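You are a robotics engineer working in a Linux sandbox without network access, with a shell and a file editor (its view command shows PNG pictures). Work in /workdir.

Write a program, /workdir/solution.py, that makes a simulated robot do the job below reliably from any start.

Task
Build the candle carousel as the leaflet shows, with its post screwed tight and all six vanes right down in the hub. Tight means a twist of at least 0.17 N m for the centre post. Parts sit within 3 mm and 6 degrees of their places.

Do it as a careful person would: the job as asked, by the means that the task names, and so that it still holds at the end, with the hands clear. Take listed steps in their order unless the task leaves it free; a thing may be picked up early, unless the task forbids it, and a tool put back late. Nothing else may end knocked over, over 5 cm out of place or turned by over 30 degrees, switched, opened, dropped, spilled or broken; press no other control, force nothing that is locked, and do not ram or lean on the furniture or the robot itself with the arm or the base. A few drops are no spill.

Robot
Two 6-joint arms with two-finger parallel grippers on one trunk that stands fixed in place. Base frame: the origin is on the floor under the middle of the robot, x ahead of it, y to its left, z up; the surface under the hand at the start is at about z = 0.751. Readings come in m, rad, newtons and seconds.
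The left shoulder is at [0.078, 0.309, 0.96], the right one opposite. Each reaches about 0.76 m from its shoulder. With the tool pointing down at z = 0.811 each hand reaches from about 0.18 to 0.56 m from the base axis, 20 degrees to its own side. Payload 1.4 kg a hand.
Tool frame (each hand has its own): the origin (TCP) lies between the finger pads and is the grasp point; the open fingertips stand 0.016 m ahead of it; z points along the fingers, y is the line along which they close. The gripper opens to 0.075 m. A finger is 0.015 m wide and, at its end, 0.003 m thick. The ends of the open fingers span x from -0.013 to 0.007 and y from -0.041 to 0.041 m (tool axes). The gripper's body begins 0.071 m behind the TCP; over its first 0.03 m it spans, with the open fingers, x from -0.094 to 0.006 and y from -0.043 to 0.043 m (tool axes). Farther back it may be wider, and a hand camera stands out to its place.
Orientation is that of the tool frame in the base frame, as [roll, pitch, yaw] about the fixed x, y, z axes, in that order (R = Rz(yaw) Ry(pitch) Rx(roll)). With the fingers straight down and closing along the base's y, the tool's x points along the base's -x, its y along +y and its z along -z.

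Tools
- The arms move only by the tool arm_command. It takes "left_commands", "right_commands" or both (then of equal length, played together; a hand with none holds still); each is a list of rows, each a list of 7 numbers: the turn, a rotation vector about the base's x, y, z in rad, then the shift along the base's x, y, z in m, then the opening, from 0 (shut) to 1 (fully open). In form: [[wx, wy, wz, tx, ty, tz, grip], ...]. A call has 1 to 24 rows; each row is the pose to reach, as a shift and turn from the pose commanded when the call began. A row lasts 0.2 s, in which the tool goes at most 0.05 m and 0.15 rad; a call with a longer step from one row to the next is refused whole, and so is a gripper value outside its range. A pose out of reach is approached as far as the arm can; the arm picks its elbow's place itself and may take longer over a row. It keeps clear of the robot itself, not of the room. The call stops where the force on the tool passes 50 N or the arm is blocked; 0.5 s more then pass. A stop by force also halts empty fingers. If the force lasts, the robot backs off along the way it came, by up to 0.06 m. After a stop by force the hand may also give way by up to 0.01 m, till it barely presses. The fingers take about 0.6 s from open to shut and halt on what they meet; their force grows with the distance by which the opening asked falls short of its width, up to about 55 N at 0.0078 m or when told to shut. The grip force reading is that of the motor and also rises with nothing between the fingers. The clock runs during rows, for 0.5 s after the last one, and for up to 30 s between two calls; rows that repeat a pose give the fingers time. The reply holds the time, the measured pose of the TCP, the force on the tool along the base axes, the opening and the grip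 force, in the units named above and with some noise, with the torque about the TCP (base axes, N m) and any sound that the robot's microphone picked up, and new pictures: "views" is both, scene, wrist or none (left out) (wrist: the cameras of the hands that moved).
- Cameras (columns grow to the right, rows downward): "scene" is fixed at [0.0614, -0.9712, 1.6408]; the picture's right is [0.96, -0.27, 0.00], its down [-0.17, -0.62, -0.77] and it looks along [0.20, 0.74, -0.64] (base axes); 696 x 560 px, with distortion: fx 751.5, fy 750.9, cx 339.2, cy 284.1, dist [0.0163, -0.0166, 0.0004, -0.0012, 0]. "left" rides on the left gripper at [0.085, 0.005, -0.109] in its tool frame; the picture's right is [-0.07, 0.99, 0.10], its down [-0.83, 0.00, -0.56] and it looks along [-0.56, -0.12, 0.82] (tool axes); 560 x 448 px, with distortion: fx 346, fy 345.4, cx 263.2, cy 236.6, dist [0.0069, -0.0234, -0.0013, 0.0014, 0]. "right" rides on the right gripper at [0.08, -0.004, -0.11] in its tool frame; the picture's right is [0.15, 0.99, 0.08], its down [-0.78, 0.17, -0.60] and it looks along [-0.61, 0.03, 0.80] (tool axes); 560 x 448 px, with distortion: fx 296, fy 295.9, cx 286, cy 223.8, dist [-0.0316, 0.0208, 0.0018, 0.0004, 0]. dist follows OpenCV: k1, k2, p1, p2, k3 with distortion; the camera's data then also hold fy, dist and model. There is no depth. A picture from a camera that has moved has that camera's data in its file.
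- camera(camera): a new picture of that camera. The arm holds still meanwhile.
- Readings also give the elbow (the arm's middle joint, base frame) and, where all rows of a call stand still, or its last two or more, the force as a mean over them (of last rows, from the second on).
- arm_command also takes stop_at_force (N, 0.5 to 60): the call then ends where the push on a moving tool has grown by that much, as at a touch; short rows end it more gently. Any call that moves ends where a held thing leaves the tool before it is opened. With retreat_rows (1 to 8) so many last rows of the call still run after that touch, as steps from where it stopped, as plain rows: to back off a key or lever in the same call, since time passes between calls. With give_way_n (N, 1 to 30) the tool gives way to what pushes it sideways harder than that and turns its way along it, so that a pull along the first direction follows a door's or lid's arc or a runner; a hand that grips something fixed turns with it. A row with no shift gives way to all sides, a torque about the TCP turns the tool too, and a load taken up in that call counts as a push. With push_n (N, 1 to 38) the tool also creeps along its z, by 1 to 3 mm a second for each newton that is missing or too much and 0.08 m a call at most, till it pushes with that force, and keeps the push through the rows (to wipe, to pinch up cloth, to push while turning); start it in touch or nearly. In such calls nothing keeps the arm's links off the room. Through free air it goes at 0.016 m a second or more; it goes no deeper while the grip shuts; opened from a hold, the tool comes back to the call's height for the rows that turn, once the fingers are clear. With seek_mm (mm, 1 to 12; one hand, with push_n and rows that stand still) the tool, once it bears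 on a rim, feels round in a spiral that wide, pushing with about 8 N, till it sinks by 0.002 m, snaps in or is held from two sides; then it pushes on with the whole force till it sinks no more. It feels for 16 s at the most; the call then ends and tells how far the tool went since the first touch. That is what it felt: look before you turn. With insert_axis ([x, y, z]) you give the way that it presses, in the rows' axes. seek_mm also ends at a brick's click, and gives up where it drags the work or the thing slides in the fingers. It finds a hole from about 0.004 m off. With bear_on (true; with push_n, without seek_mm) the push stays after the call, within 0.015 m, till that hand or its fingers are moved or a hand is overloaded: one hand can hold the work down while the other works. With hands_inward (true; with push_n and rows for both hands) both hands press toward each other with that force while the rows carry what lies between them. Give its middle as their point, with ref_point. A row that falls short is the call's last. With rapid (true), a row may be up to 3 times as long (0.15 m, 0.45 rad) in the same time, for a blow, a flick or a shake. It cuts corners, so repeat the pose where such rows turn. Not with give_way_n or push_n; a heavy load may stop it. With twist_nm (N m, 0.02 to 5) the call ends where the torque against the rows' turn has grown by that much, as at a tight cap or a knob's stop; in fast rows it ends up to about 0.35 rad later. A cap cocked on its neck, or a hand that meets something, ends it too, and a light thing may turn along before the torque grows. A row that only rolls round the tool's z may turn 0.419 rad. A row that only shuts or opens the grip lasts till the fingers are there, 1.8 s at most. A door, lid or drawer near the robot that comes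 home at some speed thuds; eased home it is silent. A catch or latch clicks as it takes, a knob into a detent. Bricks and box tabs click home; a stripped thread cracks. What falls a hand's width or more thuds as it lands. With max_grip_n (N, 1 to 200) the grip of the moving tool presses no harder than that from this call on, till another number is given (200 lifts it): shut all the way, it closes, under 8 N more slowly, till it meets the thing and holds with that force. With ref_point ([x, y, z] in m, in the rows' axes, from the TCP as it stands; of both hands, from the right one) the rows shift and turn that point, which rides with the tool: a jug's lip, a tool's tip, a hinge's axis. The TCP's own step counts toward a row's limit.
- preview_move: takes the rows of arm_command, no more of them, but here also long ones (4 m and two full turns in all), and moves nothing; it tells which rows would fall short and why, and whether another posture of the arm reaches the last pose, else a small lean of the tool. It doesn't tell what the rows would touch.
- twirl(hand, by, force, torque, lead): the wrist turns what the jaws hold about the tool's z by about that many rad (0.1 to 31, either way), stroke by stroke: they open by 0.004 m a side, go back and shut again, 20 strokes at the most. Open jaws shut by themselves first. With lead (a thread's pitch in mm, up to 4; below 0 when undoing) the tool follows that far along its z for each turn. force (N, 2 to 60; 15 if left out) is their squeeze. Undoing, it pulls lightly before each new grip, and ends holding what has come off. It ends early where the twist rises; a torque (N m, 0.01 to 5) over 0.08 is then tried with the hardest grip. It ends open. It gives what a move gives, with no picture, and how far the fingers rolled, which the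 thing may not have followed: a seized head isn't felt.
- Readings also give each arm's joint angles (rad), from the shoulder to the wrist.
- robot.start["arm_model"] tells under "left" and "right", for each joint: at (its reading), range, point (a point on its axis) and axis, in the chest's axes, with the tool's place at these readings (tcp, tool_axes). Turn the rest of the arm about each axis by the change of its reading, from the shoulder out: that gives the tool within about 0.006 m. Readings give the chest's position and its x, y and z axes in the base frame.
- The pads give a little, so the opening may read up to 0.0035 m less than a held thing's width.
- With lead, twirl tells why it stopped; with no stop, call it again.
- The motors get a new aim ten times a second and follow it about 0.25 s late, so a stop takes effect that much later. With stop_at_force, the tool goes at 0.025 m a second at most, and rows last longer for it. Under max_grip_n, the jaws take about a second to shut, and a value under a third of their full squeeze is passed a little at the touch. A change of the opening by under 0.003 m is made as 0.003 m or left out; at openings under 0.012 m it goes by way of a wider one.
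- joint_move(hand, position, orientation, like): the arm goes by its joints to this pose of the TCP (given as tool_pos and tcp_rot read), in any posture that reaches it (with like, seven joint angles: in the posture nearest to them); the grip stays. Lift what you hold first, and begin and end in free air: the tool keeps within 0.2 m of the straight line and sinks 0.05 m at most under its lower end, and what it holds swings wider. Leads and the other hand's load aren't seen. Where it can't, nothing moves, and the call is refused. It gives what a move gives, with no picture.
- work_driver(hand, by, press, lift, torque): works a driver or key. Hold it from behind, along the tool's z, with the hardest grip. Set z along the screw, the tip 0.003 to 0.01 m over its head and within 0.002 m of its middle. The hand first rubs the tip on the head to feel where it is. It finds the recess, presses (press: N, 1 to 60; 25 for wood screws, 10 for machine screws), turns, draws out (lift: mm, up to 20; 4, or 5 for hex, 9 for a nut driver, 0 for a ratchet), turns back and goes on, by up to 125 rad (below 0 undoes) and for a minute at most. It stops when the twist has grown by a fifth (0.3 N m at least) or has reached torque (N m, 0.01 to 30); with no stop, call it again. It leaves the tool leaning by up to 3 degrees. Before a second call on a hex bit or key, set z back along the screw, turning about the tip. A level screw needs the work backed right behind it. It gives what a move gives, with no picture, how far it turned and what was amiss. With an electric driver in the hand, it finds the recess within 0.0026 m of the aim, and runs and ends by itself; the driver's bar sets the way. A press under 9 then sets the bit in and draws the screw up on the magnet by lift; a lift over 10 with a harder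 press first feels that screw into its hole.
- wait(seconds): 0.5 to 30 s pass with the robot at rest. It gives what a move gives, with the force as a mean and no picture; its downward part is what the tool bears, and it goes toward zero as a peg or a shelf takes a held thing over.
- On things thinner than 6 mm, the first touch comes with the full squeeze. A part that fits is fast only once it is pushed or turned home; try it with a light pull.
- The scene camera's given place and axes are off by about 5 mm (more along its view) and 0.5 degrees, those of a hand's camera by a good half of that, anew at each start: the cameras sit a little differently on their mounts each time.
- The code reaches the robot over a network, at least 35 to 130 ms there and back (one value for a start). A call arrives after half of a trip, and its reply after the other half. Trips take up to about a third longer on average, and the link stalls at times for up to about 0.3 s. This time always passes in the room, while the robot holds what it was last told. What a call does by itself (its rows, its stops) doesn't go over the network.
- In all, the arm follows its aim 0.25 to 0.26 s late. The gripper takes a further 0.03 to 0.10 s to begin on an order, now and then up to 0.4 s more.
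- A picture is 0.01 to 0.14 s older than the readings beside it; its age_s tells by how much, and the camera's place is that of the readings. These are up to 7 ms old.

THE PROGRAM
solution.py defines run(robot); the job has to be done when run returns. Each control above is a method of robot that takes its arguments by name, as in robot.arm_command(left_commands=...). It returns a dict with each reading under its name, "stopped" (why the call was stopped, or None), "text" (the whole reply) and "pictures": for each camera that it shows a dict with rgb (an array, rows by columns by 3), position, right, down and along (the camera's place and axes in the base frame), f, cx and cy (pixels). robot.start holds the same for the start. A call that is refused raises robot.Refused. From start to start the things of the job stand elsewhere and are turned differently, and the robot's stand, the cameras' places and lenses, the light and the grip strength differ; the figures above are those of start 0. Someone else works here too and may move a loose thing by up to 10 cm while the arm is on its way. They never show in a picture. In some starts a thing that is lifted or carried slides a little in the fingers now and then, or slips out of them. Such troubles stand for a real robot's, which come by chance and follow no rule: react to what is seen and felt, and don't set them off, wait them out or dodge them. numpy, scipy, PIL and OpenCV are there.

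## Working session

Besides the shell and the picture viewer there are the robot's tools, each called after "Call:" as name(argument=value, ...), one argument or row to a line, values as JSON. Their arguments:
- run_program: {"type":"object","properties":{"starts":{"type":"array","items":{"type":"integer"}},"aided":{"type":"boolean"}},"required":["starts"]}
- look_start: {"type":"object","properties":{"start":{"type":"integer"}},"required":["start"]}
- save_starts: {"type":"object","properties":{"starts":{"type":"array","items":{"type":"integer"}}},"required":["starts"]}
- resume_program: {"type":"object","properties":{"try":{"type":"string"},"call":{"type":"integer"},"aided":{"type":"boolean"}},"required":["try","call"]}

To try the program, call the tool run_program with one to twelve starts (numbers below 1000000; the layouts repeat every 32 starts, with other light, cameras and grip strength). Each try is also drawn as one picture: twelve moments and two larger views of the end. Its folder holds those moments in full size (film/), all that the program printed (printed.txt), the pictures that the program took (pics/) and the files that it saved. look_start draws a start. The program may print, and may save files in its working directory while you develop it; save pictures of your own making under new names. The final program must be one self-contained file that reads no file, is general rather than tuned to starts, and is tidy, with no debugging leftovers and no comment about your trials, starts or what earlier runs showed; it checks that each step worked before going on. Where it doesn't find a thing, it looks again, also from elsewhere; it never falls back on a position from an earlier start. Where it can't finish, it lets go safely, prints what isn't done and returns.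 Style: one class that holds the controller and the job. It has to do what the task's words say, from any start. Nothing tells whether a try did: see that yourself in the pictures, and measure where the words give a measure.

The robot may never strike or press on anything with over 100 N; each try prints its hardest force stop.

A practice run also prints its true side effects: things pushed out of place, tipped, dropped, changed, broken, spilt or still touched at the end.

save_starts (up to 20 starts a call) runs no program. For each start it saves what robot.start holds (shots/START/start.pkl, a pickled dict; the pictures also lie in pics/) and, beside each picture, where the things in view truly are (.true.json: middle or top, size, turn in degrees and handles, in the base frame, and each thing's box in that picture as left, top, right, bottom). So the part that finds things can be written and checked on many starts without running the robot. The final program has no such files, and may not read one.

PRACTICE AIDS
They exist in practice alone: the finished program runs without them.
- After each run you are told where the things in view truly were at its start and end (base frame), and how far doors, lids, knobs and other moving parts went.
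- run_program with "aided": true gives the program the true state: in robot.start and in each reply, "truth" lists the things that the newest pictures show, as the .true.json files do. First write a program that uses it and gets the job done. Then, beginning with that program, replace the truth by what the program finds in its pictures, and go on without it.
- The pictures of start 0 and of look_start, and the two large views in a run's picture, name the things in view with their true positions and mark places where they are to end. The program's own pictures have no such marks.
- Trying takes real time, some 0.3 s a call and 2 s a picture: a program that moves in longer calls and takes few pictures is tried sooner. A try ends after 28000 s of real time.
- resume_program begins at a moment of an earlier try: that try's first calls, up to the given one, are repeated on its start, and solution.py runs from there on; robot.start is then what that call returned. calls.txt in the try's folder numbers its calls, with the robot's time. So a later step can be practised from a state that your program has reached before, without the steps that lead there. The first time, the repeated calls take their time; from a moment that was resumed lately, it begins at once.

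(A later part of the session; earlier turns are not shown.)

```bash
cd /workdir && ls && wc -l src/*.py && grep -n "def " src/p_job.py
```

```text
__pycache__
bundle.py
chk.py
core.py
dev.py
ed.py
fake.py
fin.py
lg
lr
mk.sh
mont.py
pics
pv.py
rg.py
runs
shots
sm
sn.py
sol_043.py
sol_046.py
sol_047.py
solution.py
src
src_043
src_046
src_047
start0
t1.py
t2.py
t3.py
t4.py
t5.py
t6.py
tr.py
un.py
v
x1.py
x7.py
x8.py
   152 src/a_geom.py
    86 src/b_shapes.py
   257 src/c_vision.py
    81 src/d_room.py
    99 src/e_search.py
    53 src/f_grasps.py
   409 src/m_class.py
   298 src/n_survey.py
   239 src/o_hands.py
   419 src/p_job.py
     4 src/q_run.py
  2097 total
3:    def handles(self, thing, sites, leans, round_=True, play=0.018):
13:    def stand_handles(self):
18:    def shove(self, grasp, moves):
27:    def place_stand(self, gain=0.01):
50:    def swing(self, by, start=0.0, pace=6):
55:    def turn_stand(self):
62:    def awkward(self, arm, poses):
68:    def turn_hub(self, arm, grasp, within):
85:    def host(self, kind):
88:    def seats(self, kind):
93:    def free_seats(self, kind):
96:    def lacking(self, kind):
100:    def choose_seat(self, arm):
115:    def over_seat(self, arm, height):
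123:    def bring_over(self, arm, height):
143:    def watch_seat(self, arm, part):
154:    def measure(self, arm, part):
180:    def line_up(self, arm, height):
188:    def comes_free(self, arm, height):
197:    def start_part(self, arm):
215:    def ease_off(self, arm):
223:    def push_home(self, arm):
244:    def twist_felt(self, arm):
249:    def tighten(self, arm, stroke):
263:    def stroke(self, arm, by, push):
272:    def screw_home(self, post):
297:    def fetch(self, kind):
310:    def take_again(self, part):
322:    def sits(self, arm, part):
332:    def install(self, kind):
365:    def free_hands(self, keep):
385:    def persist(self, task, *arguments):
400:    def give_up(self):
408:    def build(self):
```

```bash
cd /workdir && cat src/p_job.py
```

```text
    # ------------------------------------------------------------ moving the stand

    def handles(self, thing, sites, leans, round_=True, play=0.018):
        """Offers, for the free arms, to hold a standing thing by these sites (frame in the thing, site)."""
        offers = []
        for T, site in sites:
            grasps = make_grasps(site, self.scale, round_, leans, play)
            grasps.T = grasps.held = T @ grasps.T
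            grasps.costs += abs(grasps.lean - 22) / 40
            offers += [(arm, thing, grasps) for arm in self.arms if not arm.load]
        return offers

    def stand_handles(self):
        if self.fitted["post"]:
            return self.handles(self.base, [(self.seats("post")[0], SITES["post"][0])], (15, 60))
        return self.handles(self.base, [(np.eye(4), (cup + 27 * Z, 0, 2 * CUP_R, 4, 0)) for cup in CUPS], (0, 45))

    def shove(self, grasp, moves):
        """Leads what the fingers are round through these moves, and leaves it there."""
        arm = grasp.arm
        self.follow(arm, moves[np.r_[:len(moves), -1, -1]] @ self.aim(arm), lead=1)
        self.let_go(arm)
        grasp.thing.T = self.aim(arm) @ shift(0.035 * Z) @ inv(grasp.T)
        self.locate(arm, grasp.thing)
        self.park(arm)

    def place_stand(self, gain=0.01):
        """Slides the base to where the arms reach it best, if that is better by this much; tells whether it did."""
        here, radius = self.base.T[:3, 3], BASE_R * self.scale
        places = here + np.vstack([0 * Z, grid(*[np.arange(-0.2, 0.201, 0.01)] * 2, [0])])
        others = [thing for thing in self.things if thing not in self.stand()]
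        blocks = [b for thing in others for b in placed(thing.blocks, thing.T)]
        room = distance(blocks, np.linspace(here, places, 12) + 0.004 * Z, 0.2) - radius
        deep = apply(inv(self.bench), places)[:, 0]
        near = np.min([norm((places - middle(thing))[:, :2], axis=1) for thing in others], axis=0)
        left, right = (norm((places - arm.shoulder)[:, :2], axis=1) for arm in self.arms)
        farther, nearer = np.maximum(left, right), np.minimum(left, right + 0.04)
        costs = (0.6 * farther.clip(0.43) + farther.clip(0.57) + 1.2 * nearer.clip(0.45)
                 + (0.35 - places[:, 0]).clip(0) + 1.3 * (0.11 - deep).clip(0) + 5 * (radius + 0.02 - deep).clip(0)
                 + (0.15 - near).clip(0) + (0.025 - room[-1]).clip(0) + 0.05 * norm(places - here, axis=1))
        best = np.argmin(costs + (room.min(0) < min(0.012, room[0, 0] - 1 * MM)))
        if costs[best] > costs[0] - gain or self.hub or self.started:
            return False
        moves = shift(np.linspace(0, 1, 22)[:, None] * (places[best] - here))
        grasp = self.reach_for(self.stand_handles(), moves[[10, -1]])
        self.take(grasp, 40)
        self.shove(grasp, moves)
        return True

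    def swing(self, by, start=0.0, pace=6):
        """Moves that turn clockwise about the post, from start by this many degrees."""
        turns = start + np.linspace(0, by, int(abs(by) / pace) + 2)[1:, None]
        return about(self.base.T[:3, 3], -turns * DEG * Z)

    def turn_stand(self):
        """Turns the stand by its post, to bring another cup within reach."""
        moves = self.swing(45)
        grasp = self.reach_for(self.stand_handles(), moves[-1:])
        self.take(grasp, 40)
        self.shove(grasp, moves)

    def awkward(self, arm, poses):
        """The cost of fitting a vane from these tool poses: off the heading that is watched best, or short of reach."""
        askew = wrap(heading(-poses[..., :3, 0]) - 0.6 * heading(self.base.T[:3, 3] - arm.shoulder))
        slack = self.joints(arm, np.array([poses, shift(0.02 * Z) @ poses]))[1].min(0)
        return abs(askew) + 0.3 / slack.clip(0.02)

    def turn_hub(self, arm, grasp, within):
        """Turns the hub, with shut fingers set behind a vane, till a free slot suits this arm with this grasp."""
        turns = np.arange(-180, 180, 5)
        for _ in range(5):
            hubs = self.hub.T @ pose(-turns[:, None, None] * DEG * Z)
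            costs = self.awkward(arm, hubs @ self.seats("vane")[self.free_seats("vane")] @ grasp).min(1)
            by = turns[np.argmin(costs + abs(turns) / 500)].clip(-65, 65)
            if costs[turns == 0] < costs.min() + within or abs(by) < 10 or not self.fitted["vane"]:
                break
            gaps = pose(np.sign(by) * 30 * DEG * Z) @ self.seats("vane")[self.fitted["vane"]]
            offers = self.handles(self.hub, [(T, ((19, 0, 0), 0, 0, 1, 0)) for T in gaps], (0, 45), play=1 * MM)
            idle = np.sign(by) * 17
            moves = np.vstack([self.swing(by + idle, pace=2.5), self.swing(-idle, by + idle)])
            self.shove(self.reach_for(offers, moves[-4::-12]), moves)

    # ------------------------------------------------------------ fitting

    def host(self, kind):
        return self.hub if kind == "vane" else self.base

    def seats(self, kind):
        seats = FITS[kind].seats.copy()
        seats[:, :3, 3] *= self.scale
        return seats

    def free_seats(self, kind):
        return [k for k in range(len(FITS[kind].seats)) if k not in self.fitted[kind]]

    def lacking(self, kind):
        """How many parts of this kind are still loose."""
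        return len(self.free_seats(kind)) - bool(self.started and self.started.kind == kind)

    def choose_seat(self, arm):
        """Gives the load the free seat that the arm reaches best; tells whether there is one."""
        part, kind = arm.load, arm.load.kind
        numbers, spins = grid(self.free_seats(kind), [0] if kind == "vane" else range(0, 360, 10)).astype(int).T
        seats = self.seats(kind)[numbers] @ pose(spins[:, None] * DEG * Z)
        home = self.host(kind).T @ seats @ inv(arm.hold)
        stops = [home, shift((FITS[kind].entry * self.scale + 0.014) * Z) @ home, home @ shift(-0.03 * Z)]
        stops += [self.swing(60)[-1] @ home] * (kind == "post")
        costs = self.rate(arm, stops, arm.grasp.width + 0.009, least=0.002 if kind == "vane" else 0.006)
        cramped = self.clearance(arm, self.pushed(arm, home, 22), loaded=False, blocks=self.trunk(arm))
        costs += (kind == "vane") * self.awkward(arm, home) - 60 * cramped.clip(None, 0)
        part.number, part.seat = numbers[costs.argmin()], seats[costs.argmin()]
        self.log = costs.min()  # dev
        return costs.min() < np.inf

    def over_seat(self, arm, height):
        """The tool's pose that holds the load this high above its seat, leaning a little where the reach demands it."""
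        part = arm.load
        T = self.host(part.kind).T @ part.seat @ shift(height * Z)
        foot = apply(T, FITS[part.kind].foot * self.scale * Z)
        poses = about(foot, np.arange(7)[:, None] * DEG * unit(np.cross(foot - arm.shoulder, Z))) @ T @ inv(arm.hold)
        return poses[np.argmax(self.joints(arm, poses)[1].clip(None, 0.04))]

    def bring_over(self, arm, height):
        """Carries the load over a free seat; where it reaches none, the other hand turns one toward it."""
        host = self.host(arm.load.kind)
        for _ in range(8):
            if self.choose_seat(arm):
                goal = self.over_seat(arm, height)
                self.travel(arm, goal)
                self.see_hold(arm)
                self.locate(arm, host)
                if apart(goal, self.over_seat(arm, height), 12, 15) < 1:
                    return
            else:
                self.park(arm)
                if host is self.hub:
                    self.turn_hub(arm, inv(arm.hold), 0.3)
                elif not self.place_stand():
                    self.turn_stand()
        arm.grasp.relays = 1
        raise Setback(f"no seat can be reached with the {arm.load.kind}")

    def watch_seat(self, arm, part):
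        """Has the other hand watch the seat, clear of where this one will go and of where it is told to go to push."""
        fit_, seat = FITS[part.kind], self.host(part.kind).T @ part.seat
        homes = (seat @ inv(part.T) @ self.aim(arm))[None]
        if part.kind == "post":
            homes = self.swing(90)[::3] @ self.aim(arm)
        sweep = np.vstack([self.pushed(arm, homes, share * fit_.pushes[-1]) for share in (0, 0.5, 1)])
        mouth = apply(seat, (fit_.foot + fit_.entry) * self.scale * Z)
        bulk = apply(seat, part.shape.pieces[0].centre)
        self.watch(self.other(arm), mouth, bulk, 12 if part.kind == "hub" else 22, sweep)

    def measure(self, arm, part):
        """Sees with both cameras how the part stands to its seat: its height, its foot's miss and its skew."""
        views, host, tries = [self.look(arm), self.look(self.other(arm))], self.host(part.kind), []
        part.doubt = doubt(6, 6 if part.kind in ("vane", "hub") else 0.1, 4)
        host.doubt = doubt(0.5, 10, 6, 4) if host is self.base else doubt(3, 10, 6, 4)
        for bend in (0, -5, 5, -10):  # a push bends the arm, unseen by its readings
            move = shift(bend * MM * Z)
            things = [Record(**{**vars(part), "T": part.T if arm.load else move @ part.T}),
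                      Record(**{**vars(host), "T": move @ host.T})]
            aside = Record(**{**vars(views[1]), "T": move @ self.bias @ views[1].T})
            fitted = fit([views[0], aside], things, self.around(part, host), ROUGH[:1] + ROUGH, (0.6 * DEG, 3 * MM))
            tries.append((*things, fitted))
            if min(thing.match for thing in things) > 0.82:
                break
        seen, seen_host, fitted = max(tries, key=lambda t: t[0].match * t[1].match)
        self.log = fitted, seen, seen_host  # dev
        if min(seen.match, seen_host.match) < 0.5:
            raise Setback(f"the {part.kind} or its seat isn't where it should be")
        part.T, host.T, self.bias = seen.T, seen_host.T, fitted[1].T @ inv(views[1].T)
        if arm.load:
            arm.hold = inv(views[0].tool) @ part.T
        off = inv(host.T @ part.seat) @ part.T
        foot = apply(off, FITS[part.kind].foot * self.scale * Z)
        skew = norm(twist(off)[:3]) if part.kind == "vane" else angle(off[:3, 2], Z)
        return Record(height=off[2, 3], miss=norm(foot[:2]), skew=skew, match=seen.match * seen_host.match)

    def line_up(self, arm, height):
        """Brings the load exactly over its seat, at this height."""
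        for above in (0.003, 0, 0, 0, 0):
            self.settle(arm, self.over_seat(arm, height + above), (2 if above else 0.5) * MM)
            off = self.measure(arm, arm.load)
            if not above and off.miss < 0.4 * FITS[arm.load.kind].play * MM and off.skew < 1.5 * DEG:
                break

    def comes_free(self, arm, height):
        """Lifts the load from this height over its seat. If the seat comes up too, both go down again."""
        low = self.aim(arm)
        self.glide(arm, shift(0.012 * Z) @ low, 0.001)
        if self.measure(arm, arm.load).height > height + 2 * MM:
            return True
        self.glide(arm, low, 0.001)
        return False

    def start_part(self, arm):
        """Lines the load up over its seat under the other hand's camera, and lowers it into the seat's mouth."""
        part = arm.load
        entry = FITS[part.kind].entry * self.scale
        self.bring_over(arm, entry + 0.016)
        self.watch_seat(arm, part)
        self.measure(arm, part)
        for _ in range(3):
            self.line_up(arm, entry + 0.003)
            self.glide(arm, self.over_seat(arm, entry - 0.005), 0.0005)
            off = self.measure(arm, part)
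            entered = off.miss < FITS[part.kind].play * MM and off.height < entry + 2.5 * MM
            if entered or not self.comes_free(arm, off.height):
                self.started = self.last_started = part
                part.fellows = len(self.loose(part.kind))
                return
        raise Setback(f"the {part.kind} missed its seat")

    def ease_off(self, arm):
        """Takes the push away without moving the tool; returns how its readings spring back as the arm unbends."""
        before = self.tool(arm)
        for count in (8, 3):
            parts = np.linspace(0, 1, count)
            self.follow(arm, between(self.aim(arm), self.tool(arm), parts), 0, arm.push * (1 - parts))
        return self.tool(arm) @ inv(before)

    def push_home(self, arm):
        """Pushes the load down, harder each time, till it is seen to sit or to jam."""
        part, host, height = arm.load, self.host(arm.load.kind), np.inf
        self.grip(arm, 0, FITS[part.kind].squeeze)
        self.measure(arm, part)
        for push in FITS[part.kind].pushes:
            parts = (np.arange(1, 21) / 14).clip(0, 1)
            self.follow(arm, between(self.aim(arm), self.over_seat(arm, -1 * MM), parts),
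                        np.r_[[0.5] * 16, 0.3, 0, 0, 0], arm.push + parts * (push - arm.push))
            off = self.measure(arm, part)
            stalled = off.height > height - 0.3 * MM
            jammed = off.miss > 3 * MM or stalled and off.skew > 5 * DEG
            if off.height < (1 if stalled else 0.3) * MM or jammed:
                break
            height = off.height
        spring = self.ease_off(arm)
        host.T, self.bias = spring @ host.T, spring @ self.bias
        if off.height > 0.75 * FITS[part.kind].entry * self.scale and self.comes_free(arm, off.height):
            self.started = self.last_started = None
            raise Setback(f"the {part.kind} doesn't go into its seat")

    def twist_felt(self, arm):
        """The torque about the post with which it resists the hand."""
        force, torque = (np.array(self.reply[f"{arm.side}_ft_{key}"]) for key in ("force", "torque"))
        return (torque + np.cross(self.tool(arm)[:3, 3] - self.base.T[:3, 3], force))[2]

    def tighten(self, arm, stroke):
        """Turns the post while pressing the base onto the table, till it resists; returns the greatest twist."""
        start, push, twists = self.aim(arm), FITS["post"].pushes[-1], []
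        self.follow(arm, [start] * 8, 0, np.linspace(0, push, 8))
        for turned in range(0, stroke, 4):
            share = 1 if turned < stroke / 2 else 0.6  # fingers that slip turn harder under less push
            self.follow(arm, self.swing(4, turned)[[-1] * 3] @ start, 0, share * push)
            twists.append(self.twist_felt(arm))
            if twists[-1] > 0.55 or sum(felt > 0.3 for felt in twists) > 3:
                break
        self.log = twists  # dev
        self.ease_off(arm)
        return max(twists)

    def stroke(self, arm, by, push):
        """Turns the post clockwise under a light push; returns the twist at the end."""
        poses = self.swing(by) @ self.aim(arm)
        self.follow(arm, poses[np.r_[:len(poses), -1, -1, -1]], 0, push * np.arange(1, len(poses) + 4).clip(0, 3) / 3)
        felt = self.twist_felt(arm)
        self.log = [felt]  # dev
        self.ease_off(arm)
        return felt

    def screw_home(self, post):
        """Screws the post down stroke by stroke, then tightens it; returns the arm."""
        offers = self.handles(post, [(np.eye(4), SITES["post"][0])], (15, 60))
        by = next((by for by in (80, 60) if self.best_grasp(offers, self.swing(by + 10)[-1:])), 40)
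        grasp = self.reach_for(offers, self.swing(by + 10)[-1:])
        arm, hard, first = grasp.arm, False, shift(-post.T[:3, 3]) @ self.aim(grasp.arm)
        self.watch_seat(arm, post)
        off = self.measure(arm, post)
        for _ in range(2400 // by):
            before = self.base.T
            self.take(grasp, 200 if hard else 30)
            felt = self.tighten(arm, by) if hard else self.stroke(arm, by, FITS["post"].pushes[1])
            self.grip(arm, grasp.opening)
            arm.load = None
            self.locate(arm, self.base)
            post.T = self.base.T @ post.seat @ shift(off.height * Z)
            off = self.measure(arm, post)
            if hard and felt > TIGHT and off.height < 1 * MM:
                return arm
            hard = felt > 0.13 or abs(wrap(heading(self.base.T[:3, 0]) - heading(before[:3, 0]), np.pi / 2)) > 6 * DEG
            goal = shift(post.T[:3, 3]) @ first
            self.follow(arm, self.swing(-by, by) @ goal)
            self.settle(arm, goal, 1.2 * MM)
        raise Setback("the post doesn't come tight")

    def fetch(self, kind):
        """Gets a part into a hand by a grasp with which it can be fitted; returns the arm."""
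        arm = next((arm for arm in self.arms if arm.load), None)
        if not arm:
            self.left.passed, self.right.passed = [], []  # grasps from which the part had to be passed on
            self.place_stand(0.025)
            arm = self.pick(kind)
        for _ in range(5):
            if not arm.grasp.relays:
                return arm
            arm = self.hand_over(arm)
        raise Setback(f"no hand gets the {kind} the right way round")

    def take_again(self, part):
        """Takes hold of a part that stands in its seat, and has the other hand watch; returns the arm."""
        fit_, is_vane = FITS[part.kind], part.kind == "vane"
        sites = [((x, 0, 3.5), 0, 3.8, 5, x / 3) for x in (3, 7, 11)] if is_vane else SITES[part.kind][:1]
        offers = self.handles(part, [(np.eye(4), site) for site in sites], fit_.leans[::2], not is_vane, 0.011)
        grasp = self.reach_for(offers)
        self.watch_seat(grasp.arm, part)
        self.measure(grasp.arm, part)
        self.settle(grasp.arm, part.T @ grasp.T, 0.8 * MM)
        self.take(grasp, fit_.squeeze)
        return grasp.arm

    def sits(self, arm, part):
        """Whether the part is seen right down in its seat. A second look overrules the first only by a better fit."""
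        host, best = self.host(part.kind), 0.0
        for _ in range(2):
            off = self.measure(arm, part)
            if off.height < 1.5 * MM and off.miss < 3 * MM and off.skew < 6 * DEG:
                return off.match > best
            part.T, best = host.T @ part.seat, off.match
        return False

    def install(self, kind):
        """Fetches a part, fits it and checks that it sits. After a setback it goes on from where things stand."""
        arm = None
        if not self.started:
            arm = self.fetch(kind)
            self.start_part(arm)
        part = self.started
        if kind == "post":
            if arm:
                self.stroke(arm, 60, FITS[kind].pushes[0])
                self.let_go(arm, 0.018)
                self.park(self.other(arm))
            arm = self.screw_home(part)
        else:
            arm = arm or self.take_again(part)
            self.push_home(arm)
        self.let_go(arm)
        if not self.sits(arm, part):
            raise Setback(f"the {kind} doesn't sit right down")
        self.fitted[kind].append(part.number)
        self.started = self.last_started = None
        if kind == "hub":
            self.hub = part
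        else:
            host = self.host(kind)
            host.shape = joined(host.shape, part.shape, part.seat)
            host.blocks = host.blocks + placed(part.blocks, part.seat)
            self.things.remove(part)
        self.park(self.other(arm))
        self.park(arm)

    # ------------------------------------------------------------ the job

    def free_hands(self, keep):
        """After a setback: lets go of what stands, lifts away what is carried and, unless it is kept, sets it down."""
        self.reply, self.leeway = self.robot.wait(seconds=1.5), 0.0
        for arm in self.arms:
            try:
                self.steady(arm)
            except self.robot.Refused:
                self.park(self.other(arm))
                self.steady(arm)
            if arm.aiming is not None:
                self.letdowns.append(arm.aiming)
            carried = arm.load and arm.load not in (*self.stand(), self.other(arm).load) and self.holds(arm)
            if not carried and (arm.load or arm.aiming is not None):
                self.let_go(arm)
            arm.aiming = None
        for arm in sorted(self.arms, key=lambda arm: (arm.balks > 1, bool(arm.load))):
            if arm.load and not keep:
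                self.put_down(arm)
            self.park(arm)

    def persist(self, task, *arguments):
        """Does a task; after each setback it frees the hands, looks again and has another go."""
        self.berth = BERTH
        for attempt in range(ATTEMPTS):
            try:
                if attempt:
                    self.free_hands(keep=attempt % 2)
                    if self.bench is not None:
                        self.survey(1.5)
                return task(*arguments)
            except self.faults as why:
                print(f"Setback: {why}.")
                self.on_setback()  # dev
        raise Setback("no further way to try")

    def give_up(self):
        """Frees the hands as far as that can be done safely."""
        for _ in range(3):
            try:
                return self.free_hands(keep=False)
            except self.faults as why:
                print(f"The hands aren't clear yet: {why}.")

    def build(self):
        try:
            for task in (self.get_bearings, self.place_stand, self.tune_arms):
                self.persist(task)
            for kind, fit_ in FITS.items():
                while len(self.fitted[kind]) < len(fit_.seats):
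                    self.persist(self.install, kind)
            print("The carousel is built.")
        except Setback:
            left = {kind: len(fit_.seats) - len(self.fitted[kind]) for kind, fit_ in FITS.items()}
            print("Not done. Still to fit:", ", ".join(f"{count} {kind}" for kind, count in left.items() if count))
            self.give_up()
```

```bash
cd /workdir && diff -r src_047 src; cat un.py; cat chk.py
```

```text
diff -r src_047/m_class.py src/m_class.py
197c197,198
<             if norm((apply(self.tool(arm), point) - apply(goal, point)) * [1, 1, 0.4]) < within:
---
>             miss = apply(self.tool(arm), point) - apply(goal, point)
>             if norm(miss * [1, 1, 0.4]) < within:
198a200,202
>             pressed = norm(miss) > 4 * MM and norm(self.reply[arm.side + "_ft_force"]) > 14
>             if pressed:
>                 break
200c204
<         if abs(arm.droop).max() > 0.018:  # that is no droop: the hand bears on something
---
>         if pressed or abs(arm.droop).max() > 0.018:  # that is no droop: the hand bears on something
diff -r src_047/n_survey.py src/n_survey.py
103a104,108
>     def buried(self, thing):
>         """Whether much of the thing would lie deep inside a board, so that it can only be a piece of that board."""
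>         blocks = [b for board in self.things if board.kind in BOARDS for b in placed(board.blocks, board.T)]
>         return np.mean(distance(blocks, apply(thing.T, block_dots(thing.blocks, 0.004))) < -3.5 * MM) > 0.35
> 
111c116
<             if self.refine(views, thing) or kind in FIXTURES:
---
>             if self.refine(views, thing) and not self.buried(thing) or kind in FIXTURES:
154c159,160
<         self.find(kind, count, views, hidden)
---
>         rails = [Record(T=board.T, shape=Record(pieces=board.shape.pieces[1:])) for board in self.loose("vane board")]
>         self.find(kind, count, views, hidden + rails)
# rebuild the first maps from an un-aided run's pictures
from core import *
import json
def pics(D):
    R=[]
    for f in sorted(glob.glob(D+'/pics/*.png'),key=lambda f:int(os.path.basename(f).split('_')[0]))[:75]:
        j=json.load(open(f[:-3]+'json'));j['rgb']=cv2.imread(f)[...,::-1].copy();j.setdefault('f',j.get('fx'));R.append((f[:-4].split('_')[-1],j))
    return R
def rebuild(D,like):
    s=state(like,0)[0];reshape(s);P=pics(D);V=[]
    st=pickle.load(open('shots/%s/start.pkl'%D.split('start')[1],'rb'));s.robot=Record(start=st);s.reply=st
    s.left,s.right=s.arms=[s.make_arm(x) for x in('left','right')]
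    def mk(lo,hi):
        R=[]
        for k,(side,j) in list(enumerate(P[3:]))[lo:hi]:
            a=getattr(s,side);o=s.other(a);v=make_view(j,a.white);v.arm,v.told,v.opening,v.n=a,v.T@inv(a.told_mount),OPEN,k
            v.hands=[Record(shape=gripper_shape(OPEN)),Record(shape=gripper_shape(OPEN),T=s.reached(o,s.parked(o)))];s.place_view(v);R.append(v)
        return R
    S=[]
    for k,a in((0,s.right),(13,s.left)):
        t=mk(k,k+8);s.find_fingers(a,t);V+=t;s.base.T=s.guess_base(t);S+=mk(k+8,k+13)
    s.calibrate(S);[s.place_view(v) for v in V];s.make_map(V+S)
    return s,mk,V+S
# per-vane seat errors from the last two pictures:  RUN S:x,y,z,yaw ...
from un import *
for a in sys.argv[2:]:
    S,h=a.split(':');h=[float(x) for x in h.split(',')];D='runs/%s_start%s'%(sys.argv[1],S)
    s,mk,V0=rebuild(D,'046_start5025');k=''.join(x[0] for x,_ in pics(D)[3:]).find('l'*7+'r'*7+'l'*8,26)
    C=mk(k,k+14);s.base.T=s.guess_base(C);s.calibrate(C)
    V=[]
    for f in sorted(glob.glob(D+'/pics/*.png'),key=lambda f:int(os.path.basename(f).split('_')[0]))[-2:]:
        j=json.load(open(f[:-3]+'json'));j['rgb']=cv2.imread(f)[...,::-1].copy();j.setdefault('f',j.get('fx'));arm=getattr(s,f[:-4].split('_')[-1])
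        v=make_view(j,arm.white);v.arm,v.told=arm,v.T@inv(arm.told_mount);v.hands=[Record(shape=gripper_shape(OPEN if V else .0135))];s.place_view(v);V.append(v)

    hub=s.make_thing('hub',None)
    for T in s.seats('vane'):hub.shape=joined(hub.shape,s.shapes['vane'],T)
    s.things=[];s.fitted['vane']=[];Ts=[]
    for v in V:
        best=(-1,)
        for dz,rc in((0,0),(-.008,0),(.008,0),(0,25),(0,50)):
            hub.T=pose(h[3]*DEG*Z,np.array(h[:3])-[0,0,.012+dz]);hub.doubt=doubt(4,6,10);slide_onto(v,hub,'ruddy',rc);fit([v],[hub],[],ROUGH[:1]+ROUGH);best=max(best,(hub.match*hub.support,hub.T),key=lambda t:t[0])
        print(v.arm.side,project(v,np.array([h[:3]])).round(),round(best[0]),end0) if 0 else 0;Ts.append(best[1])
    V[1].T=Ts[0]@inv(Ts[1])@V[1].T;V[1].hands[0].T=Ts[0]@inv(Ts[1])@V[1].hands[0].T;hub.T=Ts[0];V=fit(V,[hub],[],ROUGH,(1*DEG,4*MM))
    P=[s.make_thing('hub',hub.T)]+[s.make_thing('vane',hub.T@T) for T in s.seats('vane')]
    for p in P:p.doubt=doubt(1.5,1,.4,2)
    fit(V,P,[],CLOSE);o=[]
    for p,T in zip(P[1:],s.seats('vane')):
        d=inv(hub.T@T)@p.T;o.append('%4.0f:%4.1f/%4.1f'%(heading(p.T[:3,0])/DEG,(d[2,3]-(inv(hub.T)@P[0].T)[2,3])/MM,apply(d,.045*X)[2]/MM))
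    print(S,'m%.2f'%hub.match,' '.join(o))
```

```bash
cd /workdir && cat src/f_grasps.py && cat src/b_shapes.py && sed -n 150,260p src/m_class.py
```

```text
# ---------------------------------------------------------------- grasps

HAND_DOWN = pose(np.pi * Y)
HOVER, LIFT = 0.045, 0.035
RELAY = 4.0

# Where the fingers may close: place, roll of their closing line about x, width, depth between them, cost.
SITES = {"post": [((0, 0, 104), 0, 2 * POST_R, 9, RELAY), ((0, 0, 50), 0, 13, 6, RELAY)],
         "candle": [((0, 0, 57), 0, 2 * CANDLE_R, 9, RELAY), ((0, 0, 14), 0, 2 * CANDLE_R, 4, RELAY)],
         "hub": [((0, 0, 15), 0, 2 * HUB_R, 7, RELAY)],
         "vane": [((4, 0, 2.5), 0, 3.8, 5, RELAY), ((24, 0, 0), 0, 3.8, 3, RELAY + 0.5),
                  ((16, 0, 0), 90, 2 * STEM_HALF, 3, RELAY + 1), ((74, 0, 0), 30, 42.1, 6, RELAY),
                  ((68, 13, 7.5), 120, 2, 4, RELAY), ((68, -13, -7.5), 120, 2, 4, RELAY),
                  ((0, 0, -17), 0, 3.8, 4, RELAY + 0.5), ((55, 0, 0), 30, 36, 4, RELAY + 2),
                  *[((x, 0, 0), side * roll, width, 4, RELAY + 3) for x in (11, 23)
                    for roll, width in ((22, 8), (45, 11), (68, 12.4)) for side in (-1, 1)]]}


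def hand_turn(yaw, pitch=0.0):
    """Tool orientations: fingers down, camera looking toward yaw, then leaned ahead."""
    yaw, pitch = (np.asarray(a, float)[..., None] for a in (yaw, pitch))
    return pose(yaw * Z) @ pose(-pitch * Y) @ HAND_DOWN


def make_grasps(site, scale, round_, leans=(-180, 179), play=0.018):
    """Tool poses that close on a site, in its part's frame; a round part can be taken from all sides."""
    place, roll, width, depth, cost = site
    yaw, lean = grid(np.arange(0, 360, 15 if round_ else 180), np.arange(leans[0], leans[1] + 1, 7.5)).T
    T = (pose(roll * DEG * X, np.array(place) * scale) @ hand_turn(yaw * DEG, lean * DEG)
         @ shift(np.array([0.3 * depth, 0, depth - 16]) * MM))
    return Record(T=T, held=T, place=np.array(place) * scale, yaw=yaw, lean=lean, costs=np.full(len(T), float(cost)),
                  risks=0.0, width=width * scale, opening=min(width * scale + play, OPEN))


def slanted(grasps, play):
    """The same grasps, begun at a slant: the closing fingers turn the part till it is held as by the straight ones."""
    slants = lathe((18 * DEG, 0), (36 * DEG, 0), count=8)[:, [0, 2, 1]]
    turns = about(grasps.place, slants @ grasps.T[0, :3, :3].T)
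    return Record(T=np.vstack(turns[:, None] @ grasps.T), held=np.tile(grasps.T, (len(turns), 1, 1)),
                  costs=np.tile(grasps.costs, len(turns)), risks=np.repeat(8 + 3 * norm(slants, axis=1), len(grasps.T)),
                  width=grasps.width, opening=grasps.width + play)


def part_grasps(kind, blocks, scale):
    """A loose part's grasps, site by site; those whose fingers would close on more than the site are barred."""
    families, dots = [make_grasps(site, scale, kind != "vane") for site in SITES[kind]], block_dots(blocks, 0.005)
    for grasps in families:
        x, y, z = np.moveaxis((dots - grasps.T[:, None, :3, 3]) @ grasps.T[:, :3, :3], 2, 0) / MM
        caught = (z < 18) & (x < 7) & (x > 0.85 * z - 23) & (abs(y) > grasps.width / MM / 2 + 1)
        grasps.costs[caught.any(1)] = np.inf
    return families


# ---------------------------------------------------------------- shapes

BASE_R, BASE_TOP, WASHER_TOP, STUD_TOP = 70, 16.6, 20.2, 28.6
CUP_FLOOR, CUP_TOP, CUP_R, CUP_BORE = 17.6, 31.25, 9.7, 7.2
CUPS = 48.05 * unit(np.array([[1., 1, 0], [-1, 1, 0], [-1, -1, 0], [1, -1, 0]]))
POST_R, POST_TOP, PIN_TOP = 11, 120.9, 145.8
CANDLE_R, CANDLE_TOP = 5.82, 68.8
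HUB_R, HUB_TOP, SLOT_R, SLOT_DEPTH = 24, 24.1, 15.35, 15.8
SLOTS = pose(np.arange(6)[:, None] * 60 * DEG * Z)
STEM_HALF, TAB_DEPTH, BLADE_END = 5.9, 23.4, 81.7
BOARDS = {"vane board": [((-120, -129.5, 0), (120, 129.5, 5), "slate"), ((-110, -102, 5), (-87, 102, 30), "pale"),
                         ((7, -102, 5), (30, 102, 30), "pale")],
          "post board": [((-120, -129.5, 0), (120, 129.5, 10.5), "pale"), ((-94, -97, 10.5), (94, -60, 27), "brown")]}
LEAFLET_SHEET = pose(54.4 * DEG * X, -0.0965 * Y)


def ring(radius, z, centre=(0, 0), count=32):
    a = np.arange(count) * 2 * np.pi / count
    return np.c_[centre[0] + radius * np.cos(a), centre[1] + radius * np.sin(a), np.full(count, z)]


def lathe(*profile, centre=(0, 0), count=32):
    return np.vstack([ring(radius, z, centre, count) for radius, z in profile])


def make_shape(pieces, marks=(), scale=MM):
    """A shape from convex pieces (corners, stuff) and flat marks on them (corners, stuff, sign).

    A mark's sign is 1 where the stuff lies inside it and -1 where it lies around it.
    """
    items = [Record(corners=c * scale, stuff=stuff, sign=1) for c, stuff in pieces]
    for item in items:
        item.planes = np.unique(ConvexHull(item.corners).equations.round(6), axis=0)
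        item.centre = (item.corners.min(0) + item.corners.max(0)) / 2
        item.radius = norm(item.corners - item.centre, axis=1).max()
    return Record(pieces=items, marks=[Record(corners=c * scale, stuff=s, sign=g) for c, s, g in marks])


def part_shapes(scale):
    """The shapes of the carousel's parts at this scale (metres per nominal millimetre)."""
    cups = [(lathe((CUP_R, BASE_TOP), (CUP_R, CUP_TOP), centre=c), "brass") for c in CUPS]
    rims = [(ring(r, CUP_TOP, c), "brass", sign) for c in CUPS for r, sign in ((CUP_R, 1), (CUP_BORE, -1))]
    disc = lathe((BASE_R, 2.9), (BASE_R, 11.8), (65, 16.3), count=72)
    washer = lathe((12.75, BASE_TOP), (12.75, WASHER_TOP))
    post = [(lathe((12.95, 0), (12.95, 7.8), (10.5, 11.3)), "brown"),
            (lathe((10.5, 11.3), (6.85, 27.7)), "brown"),
            (lathe((6.85, 27.7), (6.72, 75.6)), "brown"),
            (lathe((6.72, 75.6), (POST_R, 88.2), (POST_R, POST_TOP - 3), (7, POST_TOP)), "brown"),
            (lathe((1.5, POST_TOP), (1.5, PIN_TOP), count=8), None)]
    candle = lathe((5.3, 0), (CANDLE_R, 1.8), (CANDLE_R, CANDLE_TOP - 2.4), (4.1, CANDLE_TOP), count=24)
    hub = lathe((HUB_R - .8, 0), (HUB_R, .8), (HUB_R, HUB_TOP - .8), (HUB_R - .8, HUB_TOP), count=60)
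    slot = grid([SLOT_R - 5.25, SLOT_R + 5.25], [-2.33, 2.33], [HUB_TOP])
    slots = [(apply(turn, slot), "dark", 1) for turn in SLOTS]
    corner = np.linspace(104.6, 0, 7) * DEG
    half = np.vstack([[31.1, 10.2], np.c_[BLADE_END - 7.4 + 7.4 * np.cos(corner), 13.75 + 7.4 * np.sin(corner)]])
    blade = np.array([[x, y * side, z] for x, y in half for side in (-1, 1) for z in (-0.7, 0.7)])
    vane = [apply(pose(30 * DEG * X), blade), grid([-4.6, 36], [-1.9, 1.9], [-STEM_HALF, STEM_HALF]),
            grid([-4.6, 4.6], [-1.9, 1.9], [-TAB_DEPTH, STEM_HALF])]
    sheet = apply(LEAFLET_SHEET, grid([-0.21, 0.21], [0, 0.326], [-0.002, 0]))
    return {"base": make_shape([(disc, "blue"), (washer, "brass")] + cups, rims, scale),
            "post": make_shape(post, (), scale),
            "candle": make_shape([(candle, "red")], (), scale),
            "hub": make_shape([(hub, "ruddy")], slots, scale),
            "vane": make_shape([(corners, "pale") for corners in vane], (), scale),
            "leaflet": make_shape([(sheet, "white")], (), 1.0),
            **{kind: make_shape([(grid(*zip(low, high)), stuff) for low, high, stuff in boxes], (), scale)
               for kind, boxes in BOARDS.items()}}


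def joined(shape, part, T):
    """The shape with a part added at T."""
    pieces = make_shape([(apply(T, piece.corners), piece.stuff) for piece in part.pieces], (), 1.0).pieces
    return Record(pieces=shape.pieces + pieces, marks=shape.marks)


def gripper_shape(opening):
    """Fingers and body of a gripper, in its tool frame."""
    cuts = np.array([[[5.3, 0, 16], [5.3, 2.6, 16], [-6.7, 0, 16], [-6.7, 2.6, 16]],
                     [[4.8, 0, -11], [4.8, 8.4, -11], [-29.5, .5, -11], [-29.5, 8.4, -11]],
                     [[6.2, 3, -58], [6.2, 26.2, -58], [-80, 6.4, -58], [-80, 26.2, -58]]]) + Y * opening / MM / 2
    fingers = [(cuts[k:k + 2].reshape(-1, 3) * [1, side, 1], "dark") for k in (0, 1) for side in (-1, 1)]
    wide = max(45, opening / MM / 2 + 30)
    return make_shape(fingers + [(grid([-95, 9], [-wide, wide], [-92, -57]), None),
                                 (grid([-72, -16], [-28, 28], [-200, -92]), None)])


        while len(poses):
            turns = twist(poses @ inv(arm.command))[:, :3]
            count = min(24, np.argmax(np.r_[norm(turns, axis=1) > 2.8, True]))
            commands = np.c_[turns, poses[:, :3, 3] - arm.command[:3, 3], np.full(len(poses), arm.opening / OPEN)]
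            self.send(arm, commands[:count].tolist())
            arm.command, poses = poses[count - 1], poses[count:]
        arm.meant = rows[-1]

    @staticmethod
    def give(arm, poses):
        """How far the joints give, at each pose, for each newton with which the load is pressed down."""
        levers = np.asarray(poses)[:, :3, :3] @ (arm.hold[:3, 3] if arm.load else 0 * Z)
        return np.array([jacobian(arm.shoulder, q) @ np.r_[np.cross(lever, -Z), -Z] / STIFFNESS
                         for q, lever in zip(inverse(arm.shoulder, np.asarray(poses))[0], levers)])

    def pushed(self, arm, poses, force):
        """Where the tool is told to go when it presses its load down with this force at these poses."""
        return forward(arm.shoulder, inverse(arm.shoulder, poses)[0] + force * self.give(arm, poses))[0]

    def follow(self, arm, poses, shake=0.0, press=0.0, lead=0.0):
        """Leads the tool through true poses, pressing its load down by so many newtons.

        Against the joints' friction, shake dithers them and lead aims ahead of each by its lag.
        """
        q = self.within_reach(arm, poses)
        ahead = lead * FRICTION_LAG * np.tanh(8 * unit(np.diff(q, axis=0, prepend=[arm.meant])))
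        dither = ((-1.0) ** np.arange(len(q)) * shake)[:, None] * DITHER
        arm.push = np.ravel(press)[-1]
        self.play(arm, q, extra=ahead + dither + np.reshape(press, (-1, 1)) * self.give(arm, poses))

    def glide(self, arm, goal, pace, shake=0.0):
        """Goes straight to the goal, by pace metres a row."""
        start = self.aim(arm)
        count = int(apart(start, goal, 8 * pace / DEG, pace / MM)) + 1
        self.follow(arm, between(start, goal, np.arange(1, count + 1) / count), shake, lead=1 - shake / 2)

    def settle(self, arm, goal, within):
        """Comes to rest exactly at a goal close by: backs off and comes again, learning how the joints droop."""
        back, point = goal @ shift(-0.005 * Z), 0 * Z
        if arm.load:
            back, point = shift(0.005 * Z) @ goal, arm.hold[:3, 3]
        q, behind = self.within_reach(arm, goal), self.joints(arm, back)[0]
        sides = np.where(behind - q < -0.001, -1, 1)
        behind, droop = q + sides * abs(behind - q).clip(0.007), arm.droop
        for gain in (0.7, 0.5, 0.4, 0.3, 0.3, 0.3, 0.3, 0.3):
            rows = np.vstack([np.linspace(arm.meant, behind, 4)[1:], np.linspace(behind, q, 8)])
            self.play(arm, rows, extra=np.repeat([0.7, -1], [4, 7])[:, None] * sides * FRICTION_LAG)
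            miss = apply(self.tool(arm), point) - apply(goal, point)
            if norm(miss * [1, 1, 0.4]) < within:
                return
            pressed = norm(miss) > 4 * MM and norm(self.reply[arm.side + "_ft_force"]) > 14
            if pressed:
                break
            arm.droop = (arm.droop + gain * (self.read_joints(arm) - arm.meant)).clip(-0.02, 0.02)
        if pressed or abs(arm.droop).max() > 0.018:  # that is no droop: the hand bears on something
            arm.droop = droop
            self.play(arm, np.array([q] * 3))

    def grip(self, arm, opening, force=None):
        """Moves the fingers alone and tells how far apart they end."""
        arm.opening, options = opening, {"max_grip_n": force} if force else {}
        self.send(arm, [[0] * 6 + [opening / OPEN]] * (7 if force else 4), **options)
        return self.width(arm)

    def arm_balls(self, arm, q, opening=None, loaded=True):
        """The arm, with what it holds, as balls at true joint angles: their places and radii."""
        T, elbow, knuckle, wrist = forward(arm.shoulder, q)
        balls = hand_balls(max(arm.opening, self.width(arm)) if opening is None else opening, arm.mount)
        if arm.load and loaded:
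            dots = apply(arm.hold, block_dots(arm.load.blocks))
            balls = np.vstack([balls, np.c_[dots, np.zeros(len(dots))]])
        hand = balls[:, :3] @ np.swapaxes(T[:, :3, :3], 1, 2) + T[:, None, :3, 3]
        across = np.c_[-np.sin(q[:, 0]), np.cos(q[:, 0]), 0 * q[:, 0]]
        motor = wrist + 0.055 * unit(np.cross(wrist - knuckle, across))
        links = np.stack([motor, (wrist + knuckle) / 2, *np.linspace(knuckle, elbow, 6)], 1)
        return np.concatenate([hand, links], 1), np.r_[balls[:, 3], [0.04] * 8]

    def arm_blocks(self, arm, T):
        """The arm as an obstacle, with its tool at T."""
        places = self.arm_balls(arm, inverse(arm.shoulder, T)[0][None], loaded=False)[0][0, -8:]
        places = np.vstack([places[:-1], np.linspace(places[-1], arm.shoulder, 5)])
        links = [column(self.berth, place[2] - self.berth, place[2] + self.berth, place) for place in places]
        return placed(hand_blocks(self.width(arm)), T) + links + [column(0.085, 0, arm.shoulder[2] + 0.1, arm.shoulder)]

    @staticmethod
    def trunk(arm):
        """The robot's own mast, chest and shoulder as obstacles."""
        return [column(0.06, 0, 2, (-0.04, 0)), block((-0.1, -0.48, 0), (0.155, 0.48, arm.shoulder[2] - 0.085)),
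                column(0.06, 0, arm.shoulder[2] + 0.1, arm.shoulder)]

    def obstacles(self, arm, skip=()):
        blocks = [block((-1, -2, 0), (2, 2, self.table)), *self.trunk(arm), *self.fences]
        for thing in self.things:
            if not any(thing is t for t in (arm.load, *skip)):
                blocks += placed(thing.blocks, thing.T)
        return blocks + self.arm_blocks(self.other(arm), self.aim(self.other(arm)))

    def clearance(self, arm, poses, opening=None, skip=(), loaded=True, blocks=None):
        """How far the arm stays from everything at each of these tool poses (up to 0.04 m)."""
        if len(poses) == 0:
            return np.zeros(0)
        places, radii = self.arm_balls(arm, inverse(arm.shoulder, poses)[0], opening, loaded)
        blocks = self.obstacles(arm, skip) if blocks is None else blocks
        return np.minimum(*[(distance(blocks, places[:, group], far) - radii[group]).min(1)
                            for group, far in ((radii <= 0, 0.04), (radii > 0, 0.08))])

    def travel(self, arm, goal, opening=None):
        """Goes to the goal by a way that keeps well clear of everything."""
        rows = self.spaced(arm, self.route(arm, goal, max(arm.opening, self.width(arm), opening or 0)))
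        self.play(arm, np.vstack([rows, rows[-1]]), opening)
        arm.balks = 0
```

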